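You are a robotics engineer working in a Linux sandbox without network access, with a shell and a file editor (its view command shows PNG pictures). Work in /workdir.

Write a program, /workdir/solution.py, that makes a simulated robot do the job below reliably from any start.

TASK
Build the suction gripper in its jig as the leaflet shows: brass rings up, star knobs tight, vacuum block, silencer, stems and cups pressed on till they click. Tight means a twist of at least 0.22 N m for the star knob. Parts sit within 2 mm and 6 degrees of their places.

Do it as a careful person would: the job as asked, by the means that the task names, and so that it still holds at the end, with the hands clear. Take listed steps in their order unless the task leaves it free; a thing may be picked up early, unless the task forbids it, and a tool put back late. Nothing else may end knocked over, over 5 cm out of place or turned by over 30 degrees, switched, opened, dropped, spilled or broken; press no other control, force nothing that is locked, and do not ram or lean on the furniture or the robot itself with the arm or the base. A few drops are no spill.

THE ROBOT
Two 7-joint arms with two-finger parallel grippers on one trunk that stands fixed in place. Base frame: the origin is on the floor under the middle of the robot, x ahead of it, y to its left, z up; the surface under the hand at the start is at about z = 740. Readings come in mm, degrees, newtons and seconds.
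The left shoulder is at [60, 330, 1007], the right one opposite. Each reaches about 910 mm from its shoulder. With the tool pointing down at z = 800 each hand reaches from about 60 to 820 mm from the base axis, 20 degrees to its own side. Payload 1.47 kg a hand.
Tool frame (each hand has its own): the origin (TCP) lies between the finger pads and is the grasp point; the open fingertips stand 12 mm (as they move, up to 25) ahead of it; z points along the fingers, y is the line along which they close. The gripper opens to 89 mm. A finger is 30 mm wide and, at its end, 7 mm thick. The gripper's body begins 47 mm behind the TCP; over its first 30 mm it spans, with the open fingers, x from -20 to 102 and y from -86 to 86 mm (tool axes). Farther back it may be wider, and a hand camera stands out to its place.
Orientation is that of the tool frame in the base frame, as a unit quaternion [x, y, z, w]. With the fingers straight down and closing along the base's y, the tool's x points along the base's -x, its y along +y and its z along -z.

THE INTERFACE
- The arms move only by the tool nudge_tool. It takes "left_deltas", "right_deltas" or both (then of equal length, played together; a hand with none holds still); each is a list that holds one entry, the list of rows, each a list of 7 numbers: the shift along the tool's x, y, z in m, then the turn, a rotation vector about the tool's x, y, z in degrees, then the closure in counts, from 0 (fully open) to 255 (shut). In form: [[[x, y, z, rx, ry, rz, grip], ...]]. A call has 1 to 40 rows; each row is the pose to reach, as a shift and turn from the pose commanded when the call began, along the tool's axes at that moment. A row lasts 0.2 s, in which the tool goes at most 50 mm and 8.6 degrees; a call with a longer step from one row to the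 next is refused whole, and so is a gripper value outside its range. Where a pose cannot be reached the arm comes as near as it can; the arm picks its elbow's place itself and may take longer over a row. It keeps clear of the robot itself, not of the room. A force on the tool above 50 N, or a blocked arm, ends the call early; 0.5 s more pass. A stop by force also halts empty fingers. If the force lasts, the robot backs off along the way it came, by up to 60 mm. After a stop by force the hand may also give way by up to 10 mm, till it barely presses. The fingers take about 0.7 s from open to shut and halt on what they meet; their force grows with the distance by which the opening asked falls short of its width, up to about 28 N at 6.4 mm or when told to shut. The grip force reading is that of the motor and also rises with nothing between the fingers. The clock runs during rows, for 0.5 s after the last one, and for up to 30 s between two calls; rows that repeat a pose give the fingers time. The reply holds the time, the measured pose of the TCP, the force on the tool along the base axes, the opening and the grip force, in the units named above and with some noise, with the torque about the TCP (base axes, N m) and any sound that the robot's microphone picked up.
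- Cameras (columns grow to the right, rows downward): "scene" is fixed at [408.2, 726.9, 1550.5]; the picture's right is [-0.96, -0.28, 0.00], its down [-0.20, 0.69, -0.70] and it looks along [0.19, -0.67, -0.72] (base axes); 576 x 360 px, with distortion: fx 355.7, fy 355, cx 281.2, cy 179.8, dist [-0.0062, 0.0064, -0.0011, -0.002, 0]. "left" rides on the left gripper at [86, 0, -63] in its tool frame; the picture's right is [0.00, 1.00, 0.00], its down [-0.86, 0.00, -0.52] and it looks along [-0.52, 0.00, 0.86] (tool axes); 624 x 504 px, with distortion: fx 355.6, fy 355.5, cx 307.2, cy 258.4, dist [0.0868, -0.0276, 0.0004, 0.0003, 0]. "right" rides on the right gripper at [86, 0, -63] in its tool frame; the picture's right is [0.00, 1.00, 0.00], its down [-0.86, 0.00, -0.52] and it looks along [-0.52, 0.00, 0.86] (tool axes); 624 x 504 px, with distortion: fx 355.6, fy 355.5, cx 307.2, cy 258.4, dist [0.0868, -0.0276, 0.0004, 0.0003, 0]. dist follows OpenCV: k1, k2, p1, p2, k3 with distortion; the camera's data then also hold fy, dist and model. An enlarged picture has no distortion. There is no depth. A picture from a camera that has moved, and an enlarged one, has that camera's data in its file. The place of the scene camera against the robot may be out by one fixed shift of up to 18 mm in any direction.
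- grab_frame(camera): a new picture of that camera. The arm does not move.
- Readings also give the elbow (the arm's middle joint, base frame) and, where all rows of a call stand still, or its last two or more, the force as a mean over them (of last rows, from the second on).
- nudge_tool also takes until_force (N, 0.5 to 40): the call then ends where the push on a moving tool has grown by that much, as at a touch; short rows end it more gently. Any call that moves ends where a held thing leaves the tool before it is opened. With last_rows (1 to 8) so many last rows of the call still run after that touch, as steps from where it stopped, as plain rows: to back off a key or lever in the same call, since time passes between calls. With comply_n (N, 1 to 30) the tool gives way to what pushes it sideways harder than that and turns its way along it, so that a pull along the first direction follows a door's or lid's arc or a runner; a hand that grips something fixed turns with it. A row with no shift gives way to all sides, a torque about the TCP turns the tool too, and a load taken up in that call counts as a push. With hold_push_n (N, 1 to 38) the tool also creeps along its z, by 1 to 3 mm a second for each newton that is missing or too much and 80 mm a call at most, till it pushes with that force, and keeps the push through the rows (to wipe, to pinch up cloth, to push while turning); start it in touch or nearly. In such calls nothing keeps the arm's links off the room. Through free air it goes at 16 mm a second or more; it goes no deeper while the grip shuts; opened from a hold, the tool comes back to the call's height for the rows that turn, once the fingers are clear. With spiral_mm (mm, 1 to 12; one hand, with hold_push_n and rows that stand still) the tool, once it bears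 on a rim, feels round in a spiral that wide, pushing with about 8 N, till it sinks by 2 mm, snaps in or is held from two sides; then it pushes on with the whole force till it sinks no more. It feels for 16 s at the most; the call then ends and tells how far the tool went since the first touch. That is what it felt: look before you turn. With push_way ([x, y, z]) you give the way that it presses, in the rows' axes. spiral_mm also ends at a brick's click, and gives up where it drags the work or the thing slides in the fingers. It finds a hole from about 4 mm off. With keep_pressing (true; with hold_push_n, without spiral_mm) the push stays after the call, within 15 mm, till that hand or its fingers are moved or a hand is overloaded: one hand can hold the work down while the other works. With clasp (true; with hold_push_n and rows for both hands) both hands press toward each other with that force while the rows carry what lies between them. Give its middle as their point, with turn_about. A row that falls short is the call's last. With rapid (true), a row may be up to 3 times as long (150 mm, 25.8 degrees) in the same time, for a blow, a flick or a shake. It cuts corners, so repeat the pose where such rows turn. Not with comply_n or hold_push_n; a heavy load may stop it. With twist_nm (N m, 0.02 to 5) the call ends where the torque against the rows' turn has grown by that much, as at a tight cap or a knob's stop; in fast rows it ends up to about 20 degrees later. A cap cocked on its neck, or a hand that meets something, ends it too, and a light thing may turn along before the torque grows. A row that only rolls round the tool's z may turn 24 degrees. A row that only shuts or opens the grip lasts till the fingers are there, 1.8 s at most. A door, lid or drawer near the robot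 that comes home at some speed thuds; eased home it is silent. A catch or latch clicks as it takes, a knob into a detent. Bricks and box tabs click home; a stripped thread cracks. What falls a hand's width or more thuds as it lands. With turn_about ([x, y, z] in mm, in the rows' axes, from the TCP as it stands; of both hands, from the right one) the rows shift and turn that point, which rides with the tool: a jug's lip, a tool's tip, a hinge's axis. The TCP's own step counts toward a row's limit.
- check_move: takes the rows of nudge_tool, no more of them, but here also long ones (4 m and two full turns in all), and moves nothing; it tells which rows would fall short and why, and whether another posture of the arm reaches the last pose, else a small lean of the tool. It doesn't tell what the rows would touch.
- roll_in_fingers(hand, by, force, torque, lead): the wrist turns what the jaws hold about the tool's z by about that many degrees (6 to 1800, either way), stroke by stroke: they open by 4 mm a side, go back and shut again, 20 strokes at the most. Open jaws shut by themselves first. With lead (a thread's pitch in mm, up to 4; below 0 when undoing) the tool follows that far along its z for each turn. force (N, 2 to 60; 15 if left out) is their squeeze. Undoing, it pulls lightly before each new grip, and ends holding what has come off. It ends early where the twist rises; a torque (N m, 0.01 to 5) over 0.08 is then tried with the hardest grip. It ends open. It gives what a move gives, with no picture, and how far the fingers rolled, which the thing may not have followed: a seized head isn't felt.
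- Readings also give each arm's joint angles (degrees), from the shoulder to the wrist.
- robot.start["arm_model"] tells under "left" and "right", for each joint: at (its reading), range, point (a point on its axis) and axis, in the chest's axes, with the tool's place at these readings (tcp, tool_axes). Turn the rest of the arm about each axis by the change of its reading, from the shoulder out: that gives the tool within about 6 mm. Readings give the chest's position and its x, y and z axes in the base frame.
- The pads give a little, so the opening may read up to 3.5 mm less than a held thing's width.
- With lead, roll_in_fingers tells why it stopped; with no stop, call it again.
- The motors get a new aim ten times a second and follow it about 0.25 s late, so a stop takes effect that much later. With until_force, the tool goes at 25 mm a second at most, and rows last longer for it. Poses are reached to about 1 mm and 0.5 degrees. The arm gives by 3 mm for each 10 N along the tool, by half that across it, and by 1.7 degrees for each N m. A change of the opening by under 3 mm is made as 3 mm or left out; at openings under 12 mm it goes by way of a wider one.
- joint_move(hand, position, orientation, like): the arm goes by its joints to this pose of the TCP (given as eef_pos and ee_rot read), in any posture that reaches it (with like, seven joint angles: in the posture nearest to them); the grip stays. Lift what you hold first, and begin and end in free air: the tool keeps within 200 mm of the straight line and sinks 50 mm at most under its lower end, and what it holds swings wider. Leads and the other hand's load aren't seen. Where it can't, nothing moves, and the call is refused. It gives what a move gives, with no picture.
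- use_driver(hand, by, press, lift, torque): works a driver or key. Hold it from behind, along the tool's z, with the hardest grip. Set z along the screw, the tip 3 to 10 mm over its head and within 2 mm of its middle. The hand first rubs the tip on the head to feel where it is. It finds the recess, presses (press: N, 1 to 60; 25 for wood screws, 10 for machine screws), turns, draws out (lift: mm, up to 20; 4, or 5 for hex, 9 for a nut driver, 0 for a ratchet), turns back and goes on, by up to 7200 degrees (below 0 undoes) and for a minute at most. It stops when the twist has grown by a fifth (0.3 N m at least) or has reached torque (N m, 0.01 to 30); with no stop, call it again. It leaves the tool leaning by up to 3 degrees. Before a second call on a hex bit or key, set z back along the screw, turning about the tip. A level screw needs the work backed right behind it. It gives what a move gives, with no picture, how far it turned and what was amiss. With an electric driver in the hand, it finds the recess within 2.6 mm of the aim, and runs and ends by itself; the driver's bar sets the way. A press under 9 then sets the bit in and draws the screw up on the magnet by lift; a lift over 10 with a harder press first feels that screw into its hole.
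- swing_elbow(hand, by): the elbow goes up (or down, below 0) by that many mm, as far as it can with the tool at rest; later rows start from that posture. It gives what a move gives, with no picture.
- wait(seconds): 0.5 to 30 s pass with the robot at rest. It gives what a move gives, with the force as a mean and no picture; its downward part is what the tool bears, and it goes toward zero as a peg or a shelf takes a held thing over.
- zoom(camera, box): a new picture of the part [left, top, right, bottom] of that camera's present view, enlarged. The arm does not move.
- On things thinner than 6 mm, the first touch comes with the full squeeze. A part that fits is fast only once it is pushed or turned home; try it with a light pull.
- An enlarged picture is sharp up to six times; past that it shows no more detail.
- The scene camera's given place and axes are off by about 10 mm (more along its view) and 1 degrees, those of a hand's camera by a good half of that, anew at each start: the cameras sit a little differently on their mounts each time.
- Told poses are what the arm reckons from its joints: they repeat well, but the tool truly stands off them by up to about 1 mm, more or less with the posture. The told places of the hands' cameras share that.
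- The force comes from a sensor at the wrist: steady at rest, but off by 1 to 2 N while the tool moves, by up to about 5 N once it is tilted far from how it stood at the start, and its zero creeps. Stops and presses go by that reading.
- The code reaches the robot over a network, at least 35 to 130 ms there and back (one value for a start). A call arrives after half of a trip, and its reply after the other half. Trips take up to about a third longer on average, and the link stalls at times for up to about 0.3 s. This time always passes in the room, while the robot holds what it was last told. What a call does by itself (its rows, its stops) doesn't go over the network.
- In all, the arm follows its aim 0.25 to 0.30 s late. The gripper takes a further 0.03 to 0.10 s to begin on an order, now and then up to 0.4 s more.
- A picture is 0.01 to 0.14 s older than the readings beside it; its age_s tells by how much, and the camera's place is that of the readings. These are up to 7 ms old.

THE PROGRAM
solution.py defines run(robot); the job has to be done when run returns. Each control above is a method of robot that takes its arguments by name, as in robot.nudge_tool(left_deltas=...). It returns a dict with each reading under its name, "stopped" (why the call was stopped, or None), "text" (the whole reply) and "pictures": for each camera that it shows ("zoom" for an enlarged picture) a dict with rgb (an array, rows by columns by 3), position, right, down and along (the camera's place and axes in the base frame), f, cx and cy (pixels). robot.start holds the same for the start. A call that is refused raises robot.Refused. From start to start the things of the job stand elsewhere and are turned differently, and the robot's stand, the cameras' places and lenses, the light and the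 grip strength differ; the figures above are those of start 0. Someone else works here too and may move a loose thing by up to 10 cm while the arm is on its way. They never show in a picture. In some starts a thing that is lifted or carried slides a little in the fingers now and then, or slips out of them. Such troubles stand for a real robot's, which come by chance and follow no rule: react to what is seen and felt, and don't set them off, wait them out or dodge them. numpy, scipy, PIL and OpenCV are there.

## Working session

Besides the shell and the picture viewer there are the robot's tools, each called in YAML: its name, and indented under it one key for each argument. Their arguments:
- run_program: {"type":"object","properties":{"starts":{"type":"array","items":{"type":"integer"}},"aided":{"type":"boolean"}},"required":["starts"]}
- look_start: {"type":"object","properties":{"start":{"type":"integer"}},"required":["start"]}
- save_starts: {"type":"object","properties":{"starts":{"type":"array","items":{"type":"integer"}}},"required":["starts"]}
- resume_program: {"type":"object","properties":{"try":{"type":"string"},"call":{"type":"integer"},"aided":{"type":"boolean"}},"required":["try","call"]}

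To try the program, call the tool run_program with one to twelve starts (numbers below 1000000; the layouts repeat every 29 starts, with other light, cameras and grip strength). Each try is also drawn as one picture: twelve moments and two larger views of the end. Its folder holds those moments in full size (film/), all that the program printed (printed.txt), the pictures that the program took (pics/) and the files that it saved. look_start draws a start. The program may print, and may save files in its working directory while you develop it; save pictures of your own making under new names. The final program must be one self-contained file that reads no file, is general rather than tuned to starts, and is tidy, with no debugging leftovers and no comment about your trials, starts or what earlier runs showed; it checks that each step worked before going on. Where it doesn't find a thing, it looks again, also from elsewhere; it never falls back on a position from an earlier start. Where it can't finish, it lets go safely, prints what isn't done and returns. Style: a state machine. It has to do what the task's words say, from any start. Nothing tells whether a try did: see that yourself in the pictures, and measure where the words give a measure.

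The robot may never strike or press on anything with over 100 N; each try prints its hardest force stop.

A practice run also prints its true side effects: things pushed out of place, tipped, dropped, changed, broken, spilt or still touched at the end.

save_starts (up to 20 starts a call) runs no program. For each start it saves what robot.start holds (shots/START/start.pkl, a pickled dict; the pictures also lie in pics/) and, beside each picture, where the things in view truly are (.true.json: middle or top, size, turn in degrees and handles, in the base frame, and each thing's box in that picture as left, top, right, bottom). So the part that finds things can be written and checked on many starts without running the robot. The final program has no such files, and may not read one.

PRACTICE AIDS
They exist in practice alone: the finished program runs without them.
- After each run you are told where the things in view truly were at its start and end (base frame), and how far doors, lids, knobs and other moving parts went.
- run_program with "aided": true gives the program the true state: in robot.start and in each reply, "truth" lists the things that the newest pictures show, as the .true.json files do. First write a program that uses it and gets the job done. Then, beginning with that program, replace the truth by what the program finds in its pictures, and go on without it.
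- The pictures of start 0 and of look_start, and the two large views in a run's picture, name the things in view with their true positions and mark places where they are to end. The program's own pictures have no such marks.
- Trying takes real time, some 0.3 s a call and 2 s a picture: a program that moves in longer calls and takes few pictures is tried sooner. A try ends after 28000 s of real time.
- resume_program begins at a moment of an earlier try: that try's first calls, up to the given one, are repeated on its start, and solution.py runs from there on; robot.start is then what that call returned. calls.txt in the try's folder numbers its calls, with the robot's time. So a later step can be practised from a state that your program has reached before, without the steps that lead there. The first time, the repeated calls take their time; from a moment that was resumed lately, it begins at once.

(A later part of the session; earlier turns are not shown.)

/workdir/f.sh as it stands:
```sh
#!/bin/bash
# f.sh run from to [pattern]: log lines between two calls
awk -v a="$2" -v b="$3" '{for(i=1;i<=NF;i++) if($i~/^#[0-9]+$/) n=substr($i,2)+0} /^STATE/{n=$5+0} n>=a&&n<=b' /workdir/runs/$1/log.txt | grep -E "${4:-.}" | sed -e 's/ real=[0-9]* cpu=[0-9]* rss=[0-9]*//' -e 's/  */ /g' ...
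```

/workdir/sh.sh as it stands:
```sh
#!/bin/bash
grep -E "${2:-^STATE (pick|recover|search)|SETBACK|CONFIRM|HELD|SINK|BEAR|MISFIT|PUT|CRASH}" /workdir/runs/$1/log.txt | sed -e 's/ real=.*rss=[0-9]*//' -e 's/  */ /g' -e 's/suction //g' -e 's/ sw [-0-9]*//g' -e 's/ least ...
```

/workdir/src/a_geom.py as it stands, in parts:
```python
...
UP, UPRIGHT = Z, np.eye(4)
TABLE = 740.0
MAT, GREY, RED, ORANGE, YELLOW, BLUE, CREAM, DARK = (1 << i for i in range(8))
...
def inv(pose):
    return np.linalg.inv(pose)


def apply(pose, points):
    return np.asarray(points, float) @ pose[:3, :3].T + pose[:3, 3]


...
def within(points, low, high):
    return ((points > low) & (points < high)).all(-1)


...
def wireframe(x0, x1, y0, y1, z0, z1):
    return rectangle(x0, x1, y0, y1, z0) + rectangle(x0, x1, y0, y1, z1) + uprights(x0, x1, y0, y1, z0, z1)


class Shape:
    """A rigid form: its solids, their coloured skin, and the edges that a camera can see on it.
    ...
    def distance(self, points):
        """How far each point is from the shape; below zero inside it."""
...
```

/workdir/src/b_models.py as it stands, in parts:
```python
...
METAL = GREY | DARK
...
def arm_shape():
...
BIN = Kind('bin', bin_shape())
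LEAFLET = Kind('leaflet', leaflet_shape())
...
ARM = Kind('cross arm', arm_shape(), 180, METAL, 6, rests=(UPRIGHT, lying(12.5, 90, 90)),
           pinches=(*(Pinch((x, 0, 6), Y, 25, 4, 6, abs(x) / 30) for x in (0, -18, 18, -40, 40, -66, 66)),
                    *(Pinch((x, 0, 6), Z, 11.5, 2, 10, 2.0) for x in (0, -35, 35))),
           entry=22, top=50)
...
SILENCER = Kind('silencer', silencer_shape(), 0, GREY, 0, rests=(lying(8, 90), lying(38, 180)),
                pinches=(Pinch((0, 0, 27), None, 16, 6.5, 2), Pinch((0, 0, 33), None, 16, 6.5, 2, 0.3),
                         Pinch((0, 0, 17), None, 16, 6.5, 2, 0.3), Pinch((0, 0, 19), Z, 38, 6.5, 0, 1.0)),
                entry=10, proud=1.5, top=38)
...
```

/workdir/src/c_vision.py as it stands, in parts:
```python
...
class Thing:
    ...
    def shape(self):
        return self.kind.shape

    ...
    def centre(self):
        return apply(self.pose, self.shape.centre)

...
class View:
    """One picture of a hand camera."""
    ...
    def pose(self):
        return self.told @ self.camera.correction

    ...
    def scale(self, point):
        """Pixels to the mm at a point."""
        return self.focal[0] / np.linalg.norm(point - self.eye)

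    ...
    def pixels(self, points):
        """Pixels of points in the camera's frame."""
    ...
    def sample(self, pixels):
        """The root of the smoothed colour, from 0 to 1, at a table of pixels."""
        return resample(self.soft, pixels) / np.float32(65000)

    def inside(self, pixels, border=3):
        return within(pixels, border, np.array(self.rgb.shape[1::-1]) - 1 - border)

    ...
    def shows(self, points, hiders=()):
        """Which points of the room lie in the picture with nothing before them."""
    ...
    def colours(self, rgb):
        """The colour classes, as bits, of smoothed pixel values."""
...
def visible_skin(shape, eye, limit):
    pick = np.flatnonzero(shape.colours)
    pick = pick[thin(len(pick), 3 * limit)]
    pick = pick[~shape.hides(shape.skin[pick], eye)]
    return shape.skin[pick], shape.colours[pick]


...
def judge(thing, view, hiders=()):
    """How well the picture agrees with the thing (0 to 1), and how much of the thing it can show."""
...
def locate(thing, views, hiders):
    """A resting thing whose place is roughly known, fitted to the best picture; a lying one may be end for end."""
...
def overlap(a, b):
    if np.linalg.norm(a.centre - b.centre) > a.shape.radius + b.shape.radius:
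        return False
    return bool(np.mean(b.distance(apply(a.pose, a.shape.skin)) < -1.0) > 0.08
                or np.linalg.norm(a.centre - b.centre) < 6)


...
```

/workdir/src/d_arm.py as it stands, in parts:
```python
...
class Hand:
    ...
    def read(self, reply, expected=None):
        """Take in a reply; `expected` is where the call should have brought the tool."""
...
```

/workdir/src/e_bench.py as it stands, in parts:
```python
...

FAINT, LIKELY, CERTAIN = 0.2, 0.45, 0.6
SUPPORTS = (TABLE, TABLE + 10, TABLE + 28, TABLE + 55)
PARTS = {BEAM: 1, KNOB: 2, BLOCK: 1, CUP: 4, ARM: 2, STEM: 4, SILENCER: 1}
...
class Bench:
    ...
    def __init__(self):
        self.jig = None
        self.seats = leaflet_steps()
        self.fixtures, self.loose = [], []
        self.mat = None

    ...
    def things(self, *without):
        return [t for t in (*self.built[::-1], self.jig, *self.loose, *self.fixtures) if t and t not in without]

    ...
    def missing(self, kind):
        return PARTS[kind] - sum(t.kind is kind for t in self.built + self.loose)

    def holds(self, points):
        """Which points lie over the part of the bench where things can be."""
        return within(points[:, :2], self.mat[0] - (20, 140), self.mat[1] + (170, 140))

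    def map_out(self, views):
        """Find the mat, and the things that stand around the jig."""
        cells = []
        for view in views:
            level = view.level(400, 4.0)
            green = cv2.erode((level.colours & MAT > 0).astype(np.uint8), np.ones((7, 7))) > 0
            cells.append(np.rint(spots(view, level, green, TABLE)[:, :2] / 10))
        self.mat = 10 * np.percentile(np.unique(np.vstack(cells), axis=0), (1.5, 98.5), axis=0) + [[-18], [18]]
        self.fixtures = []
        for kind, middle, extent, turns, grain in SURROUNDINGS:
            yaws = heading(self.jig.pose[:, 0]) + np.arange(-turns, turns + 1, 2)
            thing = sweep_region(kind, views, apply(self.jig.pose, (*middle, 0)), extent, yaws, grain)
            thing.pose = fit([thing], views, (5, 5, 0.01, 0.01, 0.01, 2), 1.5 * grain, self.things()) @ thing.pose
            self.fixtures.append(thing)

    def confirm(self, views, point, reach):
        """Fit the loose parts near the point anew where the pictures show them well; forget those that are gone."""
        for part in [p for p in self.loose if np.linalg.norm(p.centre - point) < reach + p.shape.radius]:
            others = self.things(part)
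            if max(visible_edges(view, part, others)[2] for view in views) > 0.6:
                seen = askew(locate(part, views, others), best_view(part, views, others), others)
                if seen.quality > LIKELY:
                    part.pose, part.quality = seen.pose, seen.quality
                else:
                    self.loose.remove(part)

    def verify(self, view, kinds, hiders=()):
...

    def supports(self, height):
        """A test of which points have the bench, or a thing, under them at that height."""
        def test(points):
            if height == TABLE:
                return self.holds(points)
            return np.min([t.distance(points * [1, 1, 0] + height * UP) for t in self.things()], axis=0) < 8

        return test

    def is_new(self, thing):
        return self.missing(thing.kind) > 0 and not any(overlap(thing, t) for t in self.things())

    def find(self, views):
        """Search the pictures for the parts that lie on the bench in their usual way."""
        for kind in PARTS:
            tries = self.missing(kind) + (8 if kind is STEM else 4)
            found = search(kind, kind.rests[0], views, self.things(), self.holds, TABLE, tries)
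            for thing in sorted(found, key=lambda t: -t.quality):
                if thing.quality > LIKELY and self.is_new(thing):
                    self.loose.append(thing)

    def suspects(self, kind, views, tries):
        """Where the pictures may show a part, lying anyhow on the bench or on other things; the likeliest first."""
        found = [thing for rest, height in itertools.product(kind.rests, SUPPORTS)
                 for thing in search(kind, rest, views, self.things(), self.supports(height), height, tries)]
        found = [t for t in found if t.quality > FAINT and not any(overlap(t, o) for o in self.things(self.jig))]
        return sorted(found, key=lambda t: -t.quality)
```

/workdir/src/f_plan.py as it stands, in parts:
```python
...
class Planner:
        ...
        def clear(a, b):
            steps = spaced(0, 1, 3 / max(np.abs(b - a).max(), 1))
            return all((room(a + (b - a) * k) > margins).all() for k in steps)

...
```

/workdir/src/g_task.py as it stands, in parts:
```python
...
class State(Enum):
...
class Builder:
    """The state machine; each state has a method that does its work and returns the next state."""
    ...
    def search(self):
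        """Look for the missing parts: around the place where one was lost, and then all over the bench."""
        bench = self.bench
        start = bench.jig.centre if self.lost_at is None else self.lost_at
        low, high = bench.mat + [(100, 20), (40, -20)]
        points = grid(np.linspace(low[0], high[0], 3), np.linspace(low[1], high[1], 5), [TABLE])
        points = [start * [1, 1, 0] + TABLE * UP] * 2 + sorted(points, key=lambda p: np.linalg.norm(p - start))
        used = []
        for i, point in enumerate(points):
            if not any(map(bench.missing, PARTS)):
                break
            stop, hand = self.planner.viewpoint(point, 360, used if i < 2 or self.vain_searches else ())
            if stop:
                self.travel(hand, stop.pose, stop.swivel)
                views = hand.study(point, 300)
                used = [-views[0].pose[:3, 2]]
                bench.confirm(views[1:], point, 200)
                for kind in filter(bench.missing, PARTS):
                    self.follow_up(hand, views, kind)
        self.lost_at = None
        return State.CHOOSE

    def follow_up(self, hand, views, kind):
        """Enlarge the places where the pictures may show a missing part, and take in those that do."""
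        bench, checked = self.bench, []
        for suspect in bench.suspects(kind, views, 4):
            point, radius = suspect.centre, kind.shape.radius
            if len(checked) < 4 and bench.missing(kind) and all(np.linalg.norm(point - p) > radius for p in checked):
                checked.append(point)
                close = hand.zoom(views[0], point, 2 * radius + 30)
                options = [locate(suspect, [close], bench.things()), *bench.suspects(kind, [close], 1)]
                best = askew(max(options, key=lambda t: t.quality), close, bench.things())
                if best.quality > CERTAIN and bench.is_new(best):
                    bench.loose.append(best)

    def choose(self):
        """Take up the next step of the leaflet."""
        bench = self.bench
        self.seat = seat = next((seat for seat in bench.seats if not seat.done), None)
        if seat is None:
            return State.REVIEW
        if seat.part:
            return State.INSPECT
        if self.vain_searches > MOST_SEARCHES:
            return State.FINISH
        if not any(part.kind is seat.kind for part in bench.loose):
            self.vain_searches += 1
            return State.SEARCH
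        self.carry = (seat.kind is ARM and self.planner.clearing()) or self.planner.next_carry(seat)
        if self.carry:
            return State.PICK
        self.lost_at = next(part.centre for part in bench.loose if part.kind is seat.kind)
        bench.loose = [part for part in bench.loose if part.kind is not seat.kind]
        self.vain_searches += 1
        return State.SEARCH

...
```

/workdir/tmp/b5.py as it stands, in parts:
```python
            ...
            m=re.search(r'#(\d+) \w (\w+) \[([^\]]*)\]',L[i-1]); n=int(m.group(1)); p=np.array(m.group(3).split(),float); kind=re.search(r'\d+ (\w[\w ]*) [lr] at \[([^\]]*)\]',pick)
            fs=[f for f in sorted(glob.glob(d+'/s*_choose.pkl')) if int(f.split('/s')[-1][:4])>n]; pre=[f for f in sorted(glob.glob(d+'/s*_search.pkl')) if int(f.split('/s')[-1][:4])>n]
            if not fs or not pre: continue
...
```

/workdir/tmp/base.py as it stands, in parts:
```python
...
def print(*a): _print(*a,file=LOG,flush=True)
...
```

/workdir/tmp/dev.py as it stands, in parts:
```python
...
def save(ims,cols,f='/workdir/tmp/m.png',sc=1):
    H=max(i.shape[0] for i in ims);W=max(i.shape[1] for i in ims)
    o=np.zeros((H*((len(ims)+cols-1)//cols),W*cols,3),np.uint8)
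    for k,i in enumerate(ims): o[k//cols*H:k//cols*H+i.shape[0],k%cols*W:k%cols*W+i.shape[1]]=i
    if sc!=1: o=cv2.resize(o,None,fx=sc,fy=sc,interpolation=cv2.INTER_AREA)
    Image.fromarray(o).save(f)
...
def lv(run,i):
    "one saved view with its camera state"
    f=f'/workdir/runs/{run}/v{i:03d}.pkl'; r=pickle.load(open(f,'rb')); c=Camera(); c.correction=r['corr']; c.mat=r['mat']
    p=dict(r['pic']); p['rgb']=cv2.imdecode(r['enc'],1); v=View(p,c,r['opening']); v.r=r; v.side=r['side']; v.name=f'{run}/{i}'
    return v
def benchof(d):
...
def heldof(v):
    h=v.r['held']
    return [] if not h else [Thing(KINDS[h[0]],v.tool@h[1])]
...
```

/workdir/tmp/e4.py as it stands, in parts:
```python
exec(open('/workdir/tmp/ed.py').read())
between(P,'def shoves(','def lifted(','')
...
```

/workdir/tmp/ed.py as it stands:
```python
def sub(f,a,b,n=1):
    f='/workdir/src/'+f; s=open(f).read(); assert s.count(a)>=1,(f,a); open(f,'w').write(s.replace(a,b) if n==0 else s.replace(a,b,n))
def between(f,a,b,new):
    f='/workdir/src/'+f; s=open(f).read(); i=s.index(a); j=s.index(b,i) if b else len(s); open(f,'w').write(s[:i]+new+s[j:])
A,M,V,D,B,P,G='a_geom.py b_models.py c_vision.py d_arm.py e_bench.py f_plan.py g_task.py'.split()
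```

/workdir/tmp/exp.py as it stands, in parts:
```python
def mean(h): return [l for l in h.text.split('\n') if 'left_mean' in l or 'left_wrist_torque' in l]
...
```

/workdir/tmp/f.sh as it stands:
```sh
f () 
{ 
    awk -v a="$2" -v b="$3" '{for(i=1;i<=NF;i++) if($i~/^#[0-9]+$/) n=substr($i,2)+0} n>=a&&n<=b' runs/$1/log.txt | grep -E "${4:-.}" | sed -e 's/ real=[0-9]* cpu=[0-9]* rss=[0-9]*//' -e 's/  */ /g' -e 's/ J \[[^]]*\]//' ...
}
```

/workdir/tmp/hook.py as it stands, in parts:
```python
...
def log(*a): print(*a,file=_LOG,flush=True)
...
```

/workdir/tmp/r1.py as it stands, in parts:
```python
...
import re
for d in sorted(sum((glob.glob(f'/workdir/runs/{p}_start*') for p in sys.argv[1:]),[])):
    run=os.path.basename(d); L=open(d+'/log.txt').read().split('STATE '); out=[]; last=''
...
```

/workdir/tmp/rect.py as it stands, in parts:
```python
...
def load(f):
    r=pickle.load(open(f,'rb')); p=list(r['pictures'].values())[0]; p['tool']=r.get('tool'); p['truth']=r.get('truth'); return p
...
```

```bash
cd /workdir && cat > tmp/e.py <<'E'
exec(open('/workdir/tmp/ed.py').read())
sub(B,"SUPPORTS = (TABLE, TABLE + 10, TABLE + 28, TABLE + 55)","SUPPORTS = TABLE + np.array([0, 10, 28, 55, 78])")
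sub(B,"self.fixtures, self.loose = [], []\n        self.mat","self.fixtures, self.loose, self.mirages = [], [], []\n        self.mat")
between(B,"    def holds(self","    def map_out",'''    def holds(self, points, inset=0.0):
        """Which points lie over the part of the bench where things can be, by `inset` from its near edge."""
        return within(points[:, :2], self.mat[0] - (20 - inset, 140), self.mat[1] + (170, 140))

    def gap_to_things(self, points, *without):
        """How far the points are from the things that a part could lie on."""
        return np.min([t.distance(points) for t in self.things(*without) if t.kind not in (LEAFLET, BIN)], axis=0)

    def bears(self, thing, *without):
        """Whether a part could rest where it seems to be; the bench's edge is easily taken for a long one."""
        skin = apply(thing.pose, thing.shape.skin)
        lowest = skin[:, 2].min() - TABLE
        propped = min(lowest, self.gap_to_things(skin, *without).min()) < 12
        return propped and lowest > -15 and self.holds(thing.centre[None], 35 * thing.kind.long)[0]

''')
sub(B,'''                if seen.quality > LIKELY:
                    part.pose, part.quality = seen.pose, seen.quality
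                else:
                    self.loose.remove(part)
''','''                if seen.quality > LIKELY and self.bears(seen, part):
                    part.pose, part.quality = seen.pose, seen.quality
                else:
                    self.loose.remove(part)
                    self.mirages.append(part)
''')
between(B,"    def supports(self","    def find(self",'''    def supports(self, height):
        """A test of which points have the bench, or a thing, under them at that height."""
        if height == TABLE:
            return self.holds
        return lambda points: self.gap_to_things(points * [1, 1, 0] + height * UP) < 8

    def is_free(self, thing, *without):
        """Whether a part could lie there, and has not been looked for there in vain."""
        known = any(t.kind is thing.kind and np.linalg.norm(t.centre - thing.centre) < 8 for t in self.mirages)
        return not known and self.bears(thing) and not any(overlap(thing, t) for t in self.things(*without))

    def take_in(self, found, least):
        """Add the best of the things found to the loose parts, as far as such parts are missing."""
        for thing in sorted(found, key=lambda t: -t.quality):
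            if thing.quality > least and self.missing(thing.kind) > 0 and self.is_free(thing):
                self.loose.append(thing)

''')
between(B,"            found = search(kind, kind.rests[0]","    def suspects",'''            self.take_in(search(kind, kind.rests[0], views, self.things(), self.holds, TABLE, tries), LIKELY)

''')
sub(B,'''        found = [t for t in found if t.quality > FAINT and not any(overlap(t, o) for o in self.things(self.jig))]
        return sorted(found, key=lambda t: -t.quality)''','''        return sorted((t for t in found if t.quality > FAINT and self.is_free(t, self.jig)), key=lambda t: -t.quality)''')
between(G,"    def follow_up(","    def choose(",'''    def follow_up(self, hand, views, kind):
        """Enlarge the places where the pictures may show a missing part, and take in the best that do."""
        bench, checked, found, radius = self.bench, [], [], kind.shape.radius
        for suspect in bench.suspects(kind, views, 4):
            if len(checked) < 5 and all(np.linalg.norm(suspect.centre - p) > min(radius, 45) for p in checked):
                checked.append(suspect.centre)
                close = hand.zoom(views[0], suspect.centre, 2 * radius + 30)
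                options = [locate(suspect, [close], bench.things()), *bench.suspects(kind, [close], 1)]
                found.append(askew(max(options, key=lambda t: t.quality), close, bench.things()))
                bench.take_in(found, PLAIN)
                if not bench.missing(kind):
                    return
        bench.take_in(found, CERTAIN)

''')
sub(B,"FAINT, LIKELY, CERTAIN = 0.2, 0.45, 0.6","FAINT, LIKELY, CERTAIN, PLAIN = 0.2, 0.45, 0.6, 0.8")
sub(G,'''        self.lost_at = None
        return State.CHOOSE

    def follow_up''','''        if any(map(bench.missing, PARTS)):
            bench.mirages.clear()
        self.lost_at = None
        return State.CHOOSE

    def follow_up''')
E
python3 tmp/e.py; grep -n is_new src/*.py tmp/*.py | head; cat > tmp/fu.py <<'E'
# offline follow_up: zooms are emulated from the best saved picture
exec(open('/workdir/tmp/dev.py').read())
class ZH:
    def __init__(s,V): s.V=V
    def zoom(s,view,point,size):
        src=[v for v in s.V if v.inside(v.pixels(apply(inv(v.pose),point))[None],0.25*size*v.scale(point))[0]] or s.V[:1]
        v=max(src,key=lambda v:v.scale(point)); loc=apply(inv(v.pose),point); f=504/size*loc[2]
        if v.focal[0]>0.9*f: return v
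        c=np.array([312,252])-f*loc[:2]/loc[2]; u,w=np.meshgrid(np.arange(624),np.arange(504))
        rays=np.stack([(u-c[0])/f,(w-c[1])/f,np.ones(u.shape)],-1)
        rgb=cv2.remap(v.rgb,v.pixels(rays).astype(np.float32),None,cv2.INTER_CUBIC,borderMode=cv2.BORDER_REPLICATE)
        p=dict(v.r['pic']); p.pop('dist',0); p.update(rgb=rgb,f=f,fy=f,cx=c[0],cy=c[1]); z=View(p,v.camera,v.r['opening']); return z
def fu(run,a,kind,extra=()):
    V=[lv(run,a),lv(run,a+1)]; Bn=benchof(V[0].r['bench']); b=Builder.__new__(Builder); b.bench=Bn
    n=len(Bn.loose); t0=time.time(); global askew; old=askew
    def ask(t,v,h):
        r=old(t,v,h); print('     ',t.centre.round(),'%.2f'%t.quality,'->',r.centre.round(),'up %.2f q %.2f'%(r.pose[2,2],r.quality),Bn.is_free(r)); return r
    askew=ask; b.follow_up(ZH(V+[lv(run,i) for i in extra]),V,kind); askew=old
    T=[t['centre'] for t in V[1].r['truth'] if t['name']==kind.name]
    print(run,a,'%.0fs'%(time.time()-t0),[(t.centre.round(),round(t.pose[2,2],2),round(t.quality,2)) for t in Bn.loose[n:]],'truth',T,flush=True)
if __name__=='__main__':
    fu('041_start4',45,ARM); fu('041_start2',43,ARM); fu('041_start2',55,ARM); fu('041_start3',131,SILENCER); fu('041_start3',137,SILENCER)
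E
python3 tmp/fu.py
```

```text
tmp/all.py:1276:    def is_new(self, thing):
tmp/all.py:1285:                if thing.quality > LIKELY and self.is_new(thing):
tmp/all.py:1292:        return sorted((t for t in found if t.quality > FAINT and self.is_new(t)), key=lambda t: -t.quality)
tmp/all.py:1880:            if len(checked) < 4 and bench.is_new(suspect) and all(np.linalg.norm(point - p) > radius for p in checked):
tmp/all.py:1884:                if best.quality > CERTAIN and bench.is_new(best):
tmp/e1.py:90:between(B,'    def on_plate(','    def is_new','''    def supports(self, height):
tmp/e1.py:108:sub(G,'''            if len(checked) < 4 and bench.is_new(suspect) and all(np.linalg.norm(point - p) > radius for p in checked):
tmp/t2.py:16:        print(b,len(S),'%.2f'%S[0].quality,'->',t.centre,t.pose[:3,2],'%.2f'%t.quality,B.is_new(t),'%.0fs'%(time.time()-t0),flush=True)
      [ 509. -353.  766.] 0.33 -> [ 509. -337.  788.] up 0.06 q 0.73 True
      [478. -90. 807.] 0.74 -> [478. -96. 808.] up 0.01 q 0.84 True
041_start4 45 28s [(array([478., -96., 808.]), np.float64(0.01), 0.84)] truth [[534.0, -98.0, 762.0], [609.0, 226.0, 746.0]]
      [ 509. -306.  766.] 0.54 -> [ 509. -306.  766.] up 0.00 q 0.51 True
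      [ 509. -306.  766.] 0.55 -> [ 509. -306.  766.] up 0.00 q 0.55 True
      [471. -39. 801.] 0.47 -> [477. -36. 803.] up 0.13 q 0.85 False
      [478. -45. 807.] 0.42 -> [483. -61. 848.] up 0.05 q 0.79 False
      [471. -68. 801.] 0.47 -> [475. -56. 817.] up -0.96 q 0.76 True
041_start2 43 55s [(array([475., -56., 817.]), np.float64(-0.96), 0.76)] truth [[535.0, -42.0, 772.0], [441.0, 339.0, 746.0]]
      [508. -31. 775.] 0.57 -> [508. -31. 775.] up -0.00 q 0.57 False
      [448. -37. 782.] 0.48 -> [442. -33. 804.] up -0.53 q 0.64 True
      [504. -38. 780.] 0.45 -> [487. -36. 794.] up 0.57 q 0.62 True
      [504. -41. 780.] 0.56 -> [504. -41. 780.] up 0.00 q 0.35 False
      [ 470. -126.  823.] 0.36 -> [ 463. -128.  805.] up 0.23 q 0.53 False
041_start2 55 51s [(array([442., -33., 804.]), np.float64(-0.53), 0.64)] truth [[535.0, -42.0, 772.0], [470.0, -135.0, 796.0]]
      [ 614. -101.  821.] 0.84 -> [ 614. -101.  821.] up 0.00 q 0.84 True
041_start3 131 9s [(array([ 614., -101.,  821.]), np.float64(0.0), 0.84)] truth [[613.0, -100.0, 822.0]]
      [ 613. -102.  821.] 0.84 -> [ 613. -102.  821.] up -0.00 q 0.84 True
041_start3 137 11s [(array([ 613., -102.,  821.]), np.float64(-0.0), 0.84)] truth [[613.0, -100.0, 822.0]]
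```

```bash
cd /workdir && cat > tmp/t.py <<'E'
exec(open('/workdir/tmp/dev.py').read())
import re
ims=[]
for d in sorted(glob.glob('/workdir/runs/03[68]_start*')+glob.glob('/workdir/runs/029_start*')):
    run=os.path.basename(d); L=open(d+'/log.txt').read().split('STATE '); out=[]
    for blk in L:
        n=[int(x) for x in re.findall(r'view (\d+)',blk)]
        if blk.startswith('pick') and 'cross arm' in blk.split('\n')[0] and len(n)>1:
            v=lv(run,n[1]); Bn=benchof(v.r['bench']); c=np.array(re.search(r'at \[(.*?)\]',blk).group(1).split(),float)
            p=min(Bn.loose,key=lambda t:np.linalg.norm(t.centre-c)); p=locate(p,[v],Bn.things(p)); M=inv(v.pose)@p.pose
            skin,col=visible_skin(p.shape,inv(M)[:3,3],100); k=(col==METAL)&v.shows(apply(p.pose,skin))
            if k.sum()<5: continue
            C=v.colours(255*v.sample(v.pixels(apply(M,skin[k]))[None])**2)[0]
            out.append('%.2f'%np.mean(C&DARK>0))
            if np.mean(C&DARK>0)<0.7 and len(ims)<8: ims.append(cv2.resize(v.rgb,None,fx=.6,fy=.6))
    print(run,' '.join(out),end=' | ')
save(ims,4) if ims else None
E
python3 tmp/t.py
```

```text
029_start23 0.81 0.86 | 029_start24 0.71 0.51 | 029_start25 0.73 0.83 | 029_start26 0.68 0.74 | 029_start27 0.73 0.76 | 029_start28 0.78 0.84 | 029_start41 0.78 0.61 | 036_start29 0.86 0.85 | 036_start30 0.73 0.81 | 036_start31 0.81 0.78 | 036_start32 0.57 0.84 | 036_start33 0.82 0.80 | 036_start34 0.53 0.76 | 036_start35 0.66 0.76 | 038_start36 0.83 0.64 | 038_start37 0.74 0.83 | 038_start38 0.49 0.94 0.90 0.92 0.89 0.88 0.92 0.92 0.91 0.89 | 038_start39 0.80 0.81 0.78 | 038_start40 0.89 0.89 | 038_start42 0.75 0.68 | 038_start43 0.78 0.80 0.78 | 
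```

View /workdir/tmp/m.png

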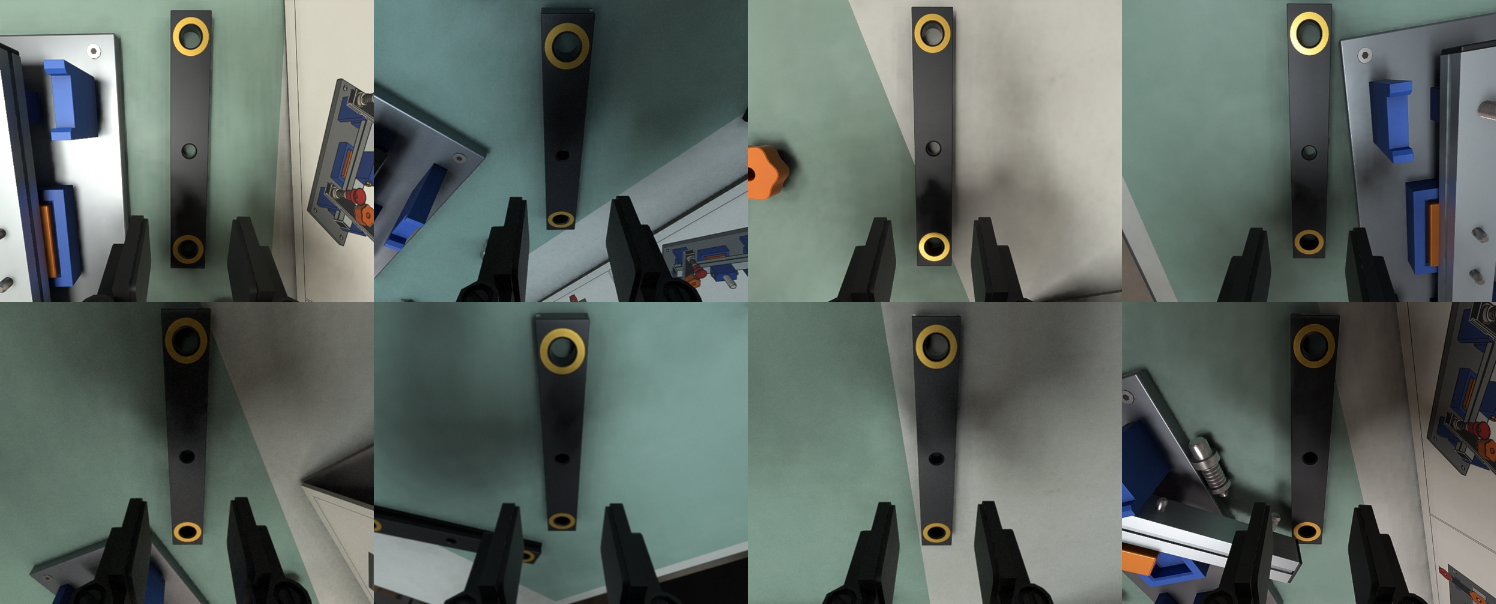

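```bash
cd /workdir && cat > tmp/t.py <<'E'
exec(open('/workdir/tmp/dev.py').read())
import re
R=[]
for d in sorted(glob.glob('/workdir/runs/03[68]_start*')+glob.glob('/workdir/runs/029_start*')):
    run=os.path.basename(d); N=len(glob.glob(d+'/v*.pkl')); out=[]
    Bn0=None
    for i in range(28,N,3):
        v=lv(run,i)
        if v.r['bench'] is None or v.r['bench']['mat'] is None: continue
        Bn=benchof(v.r['bench'])
        for p in Bn.things():
            if p.kind is not ARM: continue
            M=inv(v.pose)@p.pose
            if apply(M,p.shape.centre)[2]<50: continue
            skin,col=visible_skin(p.shape,inv(M)[:3,3],100); k=(col==METAL)&v.shows(apply(p.pose,skin),Bn.things(p)+heldof(v))
            if k.sum()<30 or judge(p,v,Bn.things(p))[0]<0.6: continue
            rgb=255*v.sample(v.pixels(apply(M,skin[k]))[None])[0]**2; light=(np.log(rgb+4)-v.camera.mat).max(-1)
            out.append(np.percentile(light,(50,80)))
    out=np.array(out); print(run,len(out),'median of p50 %.2f; p80: median %.2f, 90%% %.2f max %.2f'%(np.median(out[:,0]),np.median(out[:,1]),np.percentile(out[:,1],90),out[:,1].max()),flush=True)
E
python3 tmp/t.py; grep -n "DARK\|METAL" src/*.py | cut -c1-150
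```

```text
029_start23 14 median of p50 -1.14; p80: median -0.85, 90% -0.44 max -0.29
029_start24 7 median of p50 -0.98; p80: median -0.74, 90% -0.45 max -0.33
029_start25 13 median of p50 -0.89; p80: median -0.74, 90% -0.52 max -0.47
029_start26 17 median of p50 -1.02; p80: median -0.52, 90% -0.26 max -0.04
029_start27 15 median of p50 -0.90; p80: median -0.58, 90% -0.32 max -0.05
029_start28 16 median of p50 -0.91; p80: median -0.70, 90% -0.34 max -0.02
029_start41 10 median of p50 -0.97; p80: median -0.70, 90% -0.35 max -0.14
036_start29 17 median of p50 -0.99; p80: median -0.63, 90% -0.35 max -0.30
036_start30 20 median of p50 -0.97; p80: median -0.70, 90% -0.47 max -0.31
036_start31 19 median of p50 -1.05; p80: median -0.72, 90% -0.40 max -0.09
036_start32 4 median of p50 -1.06; p80: median -0.83, 90% -0.52 max -0.39
036_start33 13 median of p50 -0.98; p80: median -0.76, 90% -0.35 max -0.25
036_start34 9 median of p50 -1.00; p80: median -0.66, 90% -0.41 max -0.01
036_start35 17 median of p50 -1.04; p80: median -0.79, 90% -0.49 max -0.36
038_start36 11 median of p50 -0.95; p80: median -0.59, 90% -0.02 max 0.27
038_start37 20 median of p50 -0.97; p80: median -0.71, 90% -0.48 max -0.41
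038_start38 41 median of p50 -0.89; p80: median -0.63, 90% -0.24 max -0.13
038_start39 13 median of p50 -0.76; p80: median -0.57, 90% -0.39 max -0.20
038_start40 10 median of p50 -0.94; p80: median -0.70, 90% -0.52 max -0.50
038_start42 8 median of p50 -1.10; p80: median -0.93, 90% -0.76 max -0.75
038_start43 8 median of p50 -1.05; p80: median -0.89, 90% -0.67 max -0.59
src/a_geom.py:23:MAT, GREY, RED, ORANGE, YELLOW, BLUE, CREAM, DARK = (1 << i for i in range(8))
src/b_models.py:6:METAL = GREY | DARK
src/b_models.py:16:    boxes = [(-61, 61, -129, 129, 0, 10, METAL), (-20, 20, -25, 25, 10, 14, BLUE)]
src/b_models.py:66:    return Shape([(*bar, METAL), (*foot, ORANGE)], cones=[(x, 0, 35.8, r, z - 1, r, METAL) for x, r, z in pegs],
src/b_models.py:73:    shape = Shape([(*bar, METAL)], lines=wireframe(*bar), rings=rings, step=1.5)
src/b_models.py:190:ARM = Kind('cross arm', arm_shape(), 180, METAL, 6, rests=(UPRIGHT, lying(12.5, 90, 90)),
src/c_vision.py:128:                   DARK: (np.abs(a) < 0.3) & (np.abs(b) < 0.3) & (light < -0.55) & ~mat,
src/c_vision.py:306:    if kind.key & METAL:
```

```bash
cd /workdir && cat > tmp/e.py <<'E'
exec(open('/workdir/tmp/ed.py').read())
sub(V,"(light < -0.55) & ~mat","(light < -0.1) & ~mat")
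sub(M,"shape = Shape([(*bar, METAL)], lines=wireframe(*bar), rings=rings, step=1.5)","shape = Shape([(*bar, DARK)], lines=wireframe(*bar), rings=rings, step=1.5)")
sub(M,"arm_shape(), 180, METAL, 6","arm_shape(), 180, DARK, 6")
E
python3 tmp/e.py; python3 tmp/fu.py
```

```text
      [537. -99. 762.] 0.67 -> [537. -99. 762.] up 0.00 q 0.53 True
      [ 534. -103.  763.] 0.66 -> [ 534. -103.  763.] up 0.00 q 0.51 True
      [ 521. -124.  763.] 0.63 -> [ 521. -124.  763.] up 0.00 q 0.49 True
041_start4 45 40s [] truth [[534.0, -98.0, 762.0], [609.0, 226.0, 746.0]]
      [492.  19. 774.] 0.40 -> [492.  19. 774.] up -1.00 q 0.35 True
      [531. -38. 756.] 0.30 -> [531. -41. 745.] up -0.45 q 0.80 False
      [500.  -6. 762.] 0.43 -> [500.  -6. 762.] up 0.00 q 0.41 True
      [529. -34. 746.] 0.31 -> [533. -43. 775.] up -0.60 q 0.86 True
041_start2 43 48s [(array([533., -43., 775.]), np.float64(-0.6), 0.86)] truth [[535.0, -42.0, 772.0], [441.0, 339.0, 746.0]]
      [448. -38. 782.] 0.54 -> [448. -37. 782.] up 0.00 q 0.42 True
      [508. -31. 775.] 0.57 -> [508. -31. 775.] up -0.00 q 0.57 False
      [504. -38. 780.] 0.45 -> [504. -38. 780.] up 0.00 q 0.44 False
      [569. -56. 746.] 0.52 -> [571. -58. 761.] up -0.81 q 0.47 False
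      [450. -75. 780.] 0.36 -> [450. -75. 780.] up 0.00 q 0.23 True
041_start2 55 60s [] truth [[535.0, -42.0, 772.0], [470.0, -135.0, 796.0]]
      [ 614. -101.  821.] 0.84 -> [ 614. -101.  821.] up 0.00 q 0.84 True
041_start3 131 10s [(array([ 614., -101.,  821.]), np.float64(0.0), 0.84)] truth [[613.0, -100.0, 822.0]]
      [ 613. -102.  821.] 0.84 -> [ 613. -102.  821.] up -0.00 q 0.84 True
041_start3 137 12s [(array([ 613., -102.,  821.]), np.float64(-0.0), 0.84)] truth [[613.0, -100.0, 822.0]]
```

```bash
cd /workdir && cat > tmp/r2.py <<'E'
# regression: survey detection
exec(open('/workdir/tmp/dev.py').read())
import re
for d in sorted(sum((glob.glob(f'/workdir/runs/{p}_start*') for p in sys.argv[1:]),[])):
    run=os.path.basename(d); f=sorted(glob.glob(d+'/s*_search.pkl'))[0]; S=pickle.load(open(f,'rb')); old=benchof(S['bench'])
    n=[int(x) for x in re.findall(r'view (\d+)',open(d+'/log.txt').read().split('STATE ')[1])]
    V=[lv(run,i) for i in n][-26:]; V=V[4:13]+V[17:]
    for v in V: v.camera.correction=S['cams'][v.side][0]; v.camera.mat=S['cams'][v.side][1]
    Bn=benchof(S['bench']); Bn.loose=[]; t0=time.time(); Bn.find(V)
    diff=[(t.kind.name,round(t.quality,2)) for t in old.loose if not any(u.kind is t.kind and np.linalg.norm(u.centre-t.centre)<3 for u in Bn.loose)]
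    print(run,len(old.loose),len(Bn.loose),diff,[round(t.quality,2) for t in old.loose if t.kind is ARM],[round(t.quality,2) for t in Bn.loose if t.kind is ARM],'%.0fs'%(time.time()-t0),flush=True)
E
(OMP_NUM_THREADS=1 python3 tmp/r2.py 029 036 038 > tmp/r2.out 2>&1 &) ; OMP_NUM_THREADS=1 python3 tmp/r1.py 029 036 038 2>&1 | cut -c1-200; sleep 100; cat tmp/r2.out
```

```text
029_start23 beam 0.91>0.82 d0.1/0 |  arm 0.97>0.98 d0.0/0 | up |  arm 0.91>0.88 d0.1/0 | up
029_start24 beam 0.90>0.90 d0.1/0 |  arm 0.96>0.94 d0.0/0 | up |  arm 0.98>0.99 d0.0/0 | up
029_start25 beam 0.96>0.94 d0.0/0 |  arm 0.89>0.90 d0.0/0 | up |  arm 0.99>0.99 d0.1/0 | up
029_start26 beam 0.97>0.95 d0.1/0 |  arm 0.93>0.93 d0.1/0 | up |  arm 0.98>0.97 d0.1/0 | up
029_start27 beam 0.93>0.93 d0.0/0 |  arm 0.97>0.98 d0.1/0 | up |  arm 1.00>1.00 d0.1/0 | up
029_start28 beam 0.91>0.90 d0.1/0 | beam 0.96>0.93 d0.0/0 |  arm 0.99>0.97 d0.1/0 | up |  arm 0.99>0.97 d0.2/0 | up
029_start41 beam 0.90>0.81 d0.0/0 |  arm 0.85>0.81 d0.1/0 | up |  arm 0.98>1.00 d0.1/0 | up
036_start29 beam 0.96>0.94 d0.1/0 |  arm 0.96>0.95 d0.1/0 | up |  arm 0.99>0.99 d0.0/0 | up
036_start30 beam 0.96>0.96 d0.1/0 |  arm 0.97>0.95 d0.1/0 | up |  arm 0.95>0.92 d0.0/0 | up
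036_start31 beam 0.97>0.93 d0.0/0 |  arm 0.99>0.96 d0.1/0 | up |  arm 0.99>0.98 d0.0/0 | up
036_start32 beam 0.96>0.96 d0.1/0 |  arm 0.99>1.00 d0.2/0 | up |  arm 0.99>0.99 d0.1/0 | up
036_start33 beam 0.94>0.90 d0.0/0 |  arm 1.00>1.00 d0.1/0 | up |  arm 0.99>0.99 d0.1/0 | up
036_start34 beam 0.96>0.93 d0.1/0 |  arm 1.00>1.00 d0.0/0 | up |  arm 0.99>0.98 d0.0/0 | up
036_start35 beam 0.92>0.84 d0.1/0 |  arm 0.84>0.81 d0.0/0 | up |  arm 0.96>0.95 d0.0/0 | up
038_start36 beam 0.94>0.94 d0.1/0 |  arm 0.97>0.94 d0.0/0 | up |  arm 0.95>0.89 d0.0/0 | up
038_start37 beam 0.97>0.95 d0.0/0 |  arm 0.88>0.83 d0.1/0 | up |  arm 0.99>0.98 d0.1/0 | up
038_start38 beam 0.92>0.83 d0.1/0 |  arm 0.94>0.87 d0.0/0 |  arm 0.94>0.87 d0.1/0 |  arm 0.92>0.83 d0.0/0 |  arm 0.91>0.82 d0.0/0 |  arm 0.91>0.82 d0.0/0 |  arm 0.91>0.83 d0.0/0 |  arm 0.93>0.83 d0.0/
038_start39 beam 0.95>0.96 d0.0/0 |  arm 0.97>0.99 d0.1/0 | up |  arm 0.96>0.95 d0.1/0 |  arm 0.99>0.98 d0.0/0 | up
038_start40 beam 0.91>0.90 d0.1/0 |  arm 0.99>0.99 d0.1/0 | up |  arm 0.97>0.98 d0.1/0 | up
038_start42 beam 0.88>0.80 d0.1/0 |  arm 0.86>0.83 d0.1/0 | up |  arm 0.90>0.92 d0.0/0 | up
038_start43 beam 0.96>0.94 d0.0/0 |  arm 0.99>0.97 d0.0/0 | up |  arm 0.96>0.98 d0.1/0 |  arm 0.93>0.97 d0.1/0 | up
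029_start23 15 15 [] [0.93, 0.86] [0.93, 0.85] 38s
029_start24 15 15 [] [0.98, 0.96] [0.98, 0.96] 36s
029_start25 15 15 [] [0.98, 0.86] [0.98, 0.84] 35s
```

```bash
cd /workdir && W=185 ./f.sh 041_start5 690 900 'LETGO|GOT|^STATE (pick|recover|search|finish)|SETBACK|CONFIRM.*cup (GONE)?' | sed -e 's/suction //g' -e 's/ sw [-0-9]*//g' -e 's/least 1.0//' | head -50; cat tmp/r2.out
```

```text
STATE pick t=1440.9 call 717 cup r at [ 494. -232. 751.] q 0.90 tilt 0 w 30/42 cost 1.5  -> SPOT [432. 182. 762.] tilt 0 op 42 cost 2.7
 CONFIRM cup q 0.92 moved 1.1 truth d [-0.4 -1.5 0. ] tilt 180
STATE pick t=1497.8 call 732 cup l at [432. 182. 751.] q 0.00 tilt 45 w 30/42 cost 5.1  -> SPOT [423. 57. 761.] tilt 60 op 42 cost 7.8
 CONFIRM cup q 0.99 moved 2.0 truth d [-0. 0.7 -0.1] tilt 180
STATE pick t=1555.3 call 749 cup l at [432. 62. 752.] q 0.00 tilt 0 w 30/42 cost 0.0  -> seat [499. 134. 832.] tilt 75 op 42 cost 0.0
 CONFIRM cup GONE q 0.00 moved 0.0 truth d [32. 9. -0.8] tilt 180
STATE search t=1564.0 call 754 
 GOT cup [-105.5 21.6 11. ] up -1.00 q 0.99 truth d [-0.5 -1. 0. ] tilt 180
STATE pick t=1570.5 call 758 cup l at [464. 72. 751.] q 0.99 tilt 45 w 30/42 cost 5.1  -> SPOT [423. 57. 761.] tilt 60 op 42 cost 7.8
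 CONFIRM cup q 0.98 moved 1.2 truth d [-1.7 -1. -0.1] tilt 180
STATE pick t=1627.0 call 773 cup l at [432. 62. 752.] q 0.00 tilt 0 w 30/42 cost 0.0  -> seat [499. 134. 832.] tilt 75 op 42 cost 0.0
 CONFIRM cup GONE q 0.00 moved 0.0 truth d [24. 27. -0.9] tilt 180
STATE search t=1635.8 call 778 
 GOT cup [-113.6 40. 11. ] up -1.00 q 0.99 truth d [-0.3 -1.4 0. ] tilt 180
STATE pick t=1642.4 call 782 cup l at [456. 90. 751.] q 0.99 tilt 45 w 30/42 cost 5.1  -> SPOT [423. 57. 761.] tilt 60 op 42 cost 7.8
 CONFIRM cup q 0.99 moved 1.3 truth d [-1.6 -1.1 0. ] tilt 180
STATE pick t=1698.7 call 797 cup l at [432. 62. 752.] q 0.00 tilt 0 w 30/42 cost 0.0  -> seat [499. 134. 832.] tilt 75 op 42 cost 0.0
 CONFIRM cup GONE q 0.00 moved 0.0 truth d [26. 23. -0.9] tilt 180
STATE search t=1707.3 call 802 
 GOT cup [-112.1 35. 11. ] up -1.00 q 1.00 truth d [ 0.1 -0.4 0. ] tilt 180
STATE pick t=1713.7 call 806 cup l at [458. 85. 751.] q 1.00 tilt 0 w 30/42 cost 1.5  -> SPOT [432. 182. 762.] tilt 0 op 42 cost 2.7
 CONFIRM cup q 0.97 moved 0.8 truth d [ 0.9 -0.8 0.1] tilt 180
STATE pick t=1764.9 call 819 cup l at [432. 182. 751.] q 0.00 tilt 45 w 30/42 cost 5.1  -> SPOT [423. 57. 761.] tilt 60 op 42 cost 7.8
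 CONFIRM cup q 1.00 moved 2.3 truth d [ 0.6 0.3 -0.1] tilt 180
STATE pick t=1818.7 call 834 cup l at [432. 62. 752.] q 0.00 tilt 0 w 30/42 cost 0.0  -> seat [499. 134. 832.] tilt 75 op 42 cost 0.0
 CONFIRM cup GONE q 0.00 moved 0.0 truth d [32. 11. -0.8] tilt 180
STATE search t=1827.5 call 839 
 GOT cup [-105.5 23.5 11. ] up -1.00 q 0.99 truth d [-0.4 -0.9 0. ] tilt 180
STATE pick t=1834.0 call 843 cup l at [464. 74. 751.] q 0.99 tilt 0 w 30/42 cost 1.5  -> SPOT [432. 182. 762.] tilt 0 op 42 cost 2.7
 CONFIRM cup q 0.96 moved 0.8 truth d [ 0.3 -0.6 0.1] tilt 180
STATE pick t=1886.6 call 858 cup l at [432. 182. 751.] q 0.00 tilt 45 w 30/42 cost 5.1  -> SPOT [423. 57. 761.] tilt 60 op 42 cost 7.8
 CONFIRM cup q 0.98 moved 1.2 truth d [-0.3 1.1 -0.2] tilt 180
STATE pick t=1939.8 call 873 cup l at [432. 62. 752.] q 0.00 tilt 0 w 30/42 cost 0.0  -> seat [499. 134. 832.] tilt 75 op 42 cost 0.0
 CONFIRM cup GONE q 0.00 moved 0.0 truth d [22. 22. -0.8] tilt 180
STATE search t=1948.5 call 878 
 GOT cup [-116. 34.8 11. ] up -1.00 q 0.98 truth d [ 0. -1.2 0. ] tilt 180
STATE pick t=1955.0 call 882 cup l at [454. 85. 751.] q 0.98 tilt 0 w 30/42 cost 1.5  -> SPOT [432. 182. 762.] tilt 0 op 42 cost 2.7
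 CONFIRM cup q 0.95 moved 0.6 truth d [ 0.5 -1.5 0.1] tilt 180
STATE pick t=2007.1 call 895 cup l at [432. 182. 751.] q 0.00 tilt 45 w 30/42 cost 5.1  -> SPOT [423. 57. 761.] tilt 60 op 42 cost 7.8
 CONFIRM cup q 0.99 moved 1.9 truth d [-0.1 0.8 -0.2] tilt 180
029_start23 15 15 [] [0.93, 0.86] [0.93, 0.85] 38s
029_start24 15 15 [] [0.98, 0.96] [0.98, 0.96] 36s
029_start25 15 15 [] [0.98, 0.86] [0.98, 0.84] 35s
```

```bash
cd /workdir && W=175 ./f.sh 041_start5 732 752 | grep -v CONFIRM | head -40; W=150 ./f.sh 041_start5 895 935 '^STATE (pick|recover|search|finish)|GOT|CONFIRM|HELD'; ps aux | grep r2.py | head -2; cat tmp/r2.out | tail -3
```

```text
 1497.8 #732 r let_go [432.2 182.3 821.4] err [0.1 0.8 0.2] F [ 0.8 -0.8 0.6] op 42.5 
STATE choose t=1497.8 call 732 
STATE pick t=1497.8 call 732 suction cup l at [432. 182. 751.] q 0.00 tilt 45 w 30/42 sw 0 cost 5.1 least 1.0 -> SPOT [423. 57. 761.] tilt 60 op 42 sw 0 cost 7.8
 1528.8 #733 r drive [431.9 181.8 880.7] err [-0. 0.3 -0. ] F [ 0.8 -0.6 0.7] op 42.5 
 1531.5 #734 r drive [ 338.7 -560.2 1051.6] err [-0.2 -0.2 0. ] F [ 0.3 -1. 0.6] op 42.5 
 1534.3 #735 l drive [416.8 240. 818.7] err [ 0.5 -0.6 -0.4] F [ 1.8 -1.1 -0.3] op 9.9 
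 1535.7 #736 l move_fingers [416.8 240.1 818.7] err [ 0.3 -0.3 -0.3] F [ 1.9 -0.9 -0.5] op 42.2 
 view 185 left 
 view 186 left zoom
 1537.0 #739 l grasp [418. 228.8 808.3] err [-0.1 0.3 -0.2] F [ 1.6 -1.2 -0.2] op 42.2 
 1540.2 #740 l grasp [428.1 191.4 769.7] err [-0.1 0.5 0. ] F [ 1.6 -1.1 -0.3] op 42.2 
 1541.5 #741 l move_fingers [428.1 191.4 769.7] err [-0.1 0.3 0. ] F [ 1.5 -1. -0.2] op 22.8 
 1543.1 #742 l pick [427.9 191.7 824.8] err [-0.2 0.6 0.1] F [ 1.4 -1.1 -0.5] op 22.8 
STATE set_down t=1543.1 call 742 
 1544.9 #743 l drive [428.4 190. 894. ] err [-0.6 -0.2 0.8] F [ 1.5 -1.6 -0.1] op 22.8 
 1548.3 #744 l drive [414.2 51.3 893.9] err [ 0.2 -0.1 -0.4] F [ 0.6 0.3 -1.6] op 22.4 
 1549.3 #745 l drive [414.1 51. 824.5] err [ 0.2 -0.5 -0.1] F [ 0.6 0.4 -1.3] op 22.4 
 1550.5 #746 l set_down [413.9 51.6 784.1] err [-0. 0.1 -0.5] F [ 1.2 0.4 -1.5] op 22.4 
 1552.8 #747 l set_down [413.5 51.8 766.4] err [-0.4 0.3 5.8] F [ 0.8 0.2 -0.9] op 22.4: TOUCH
 1553.9 #748 l move_fingers [413.5 51.8 766.3] err [ 0. 0. -0.1] F [ 0.9 0.3 -1.3] op 41.5 
 1555.3 #749 l let_go [413.8 51.4 820.9] err [ 0.3 -0.4 -0.5] F [ 0.8 0.5 -1.4] op 41.5 
STATE choose t=1555.3 call 749 
STATE pick t=1555.3 call 749 suction cup l at [432. 62. 752.] q 0.00 tilt 0 w 30/42 sw 0 cost 0.0 least 1.0 -> seat [499. 134. 832.] tilt 75 op 42 sw 0 cost 0.0
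 1562.0 #750 l drive [439.7 66.5 896.4] err [0.2 0.2 0.4] F [ 1.2 -0.2 -0.6] op 41.5 
 1563.0 #751 l drive [440. 66.3 836.2] err [ 0.5 0. -0. ] F [ 0.6 0.1 -0.7] op 41.5 
 1564.0 #752 l move_fingers [439.9 66.3 836.5] err [0.3 0. 0.3] F [ 1.3 0. -0.7] op 41.5 
 view 187 left 
 view 188 left zoom
STATE pick t=2007.1 call 895 suction cup l at [432. 182. 751.] q 0.00 tilt 45 w 30/42 sw 0 cost 5.1 least 1.0 -> SPOT [423. 57. 761.] tilt 60 op 42 sw
 CONFIRM suction cup q 0.99 moved 1.9 truth d [-0.1 0.8 -0.2] tilt 180
STATE pick t=2059.5 call 910 suction cup l at [432. 62. 752.] q 0.00 tilt 0 w 30/42 sw 0 cost 0.0 least 1.0 -> seat [499. 134. 832.] tilt 75 op 42 sw 
 CONFIRM suction cup GONE q 0.00 moved 0.0 truth d [34. 9. -0.8] tilt 180
STATE search t=2068.3 call 915 
 CONFIRM 
 GOT suction cup [-103.4 21.4 11. ] up -1.00 q 0.99 truth d [-0.6 -0.9 0. ] tilt 180
STATE pick t=2074.7 call 919 suction cup l at [467. 72. 751.] q 0.99 tilt 45 w 30/42 sw 0 cost 5.1 least 1.0 -> SPOT [423. 57. 761.] tilt 60 op 42 sw 
 CONFIRM suction cup q 0.98 moved 1.2 truth d [-1.9 -0.8 -0.1] tilt 180
STATE pick t=2132.0 call 934 suction cup l at [432. 62. 752.] q 0.00 tilt 0 w 30/42 sw 0 cost 0.0 least 1.0 -> seat [499. 134. 832.] tilt 75 op 42 sw 
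agent     8524  0.0  0.0   4320  2628 ?        S    13:48   0:00 grep r2.py
029_start24 15 15 [] [0.98, 0.96] [0.98, 0.96] 36s
029_start25 15 15 [] [0.98, 0.86] [0.98, 0.84] 35s
029_start26 15 15 [] [0.9, 0.8] [0.9, 0.78] 34s
```

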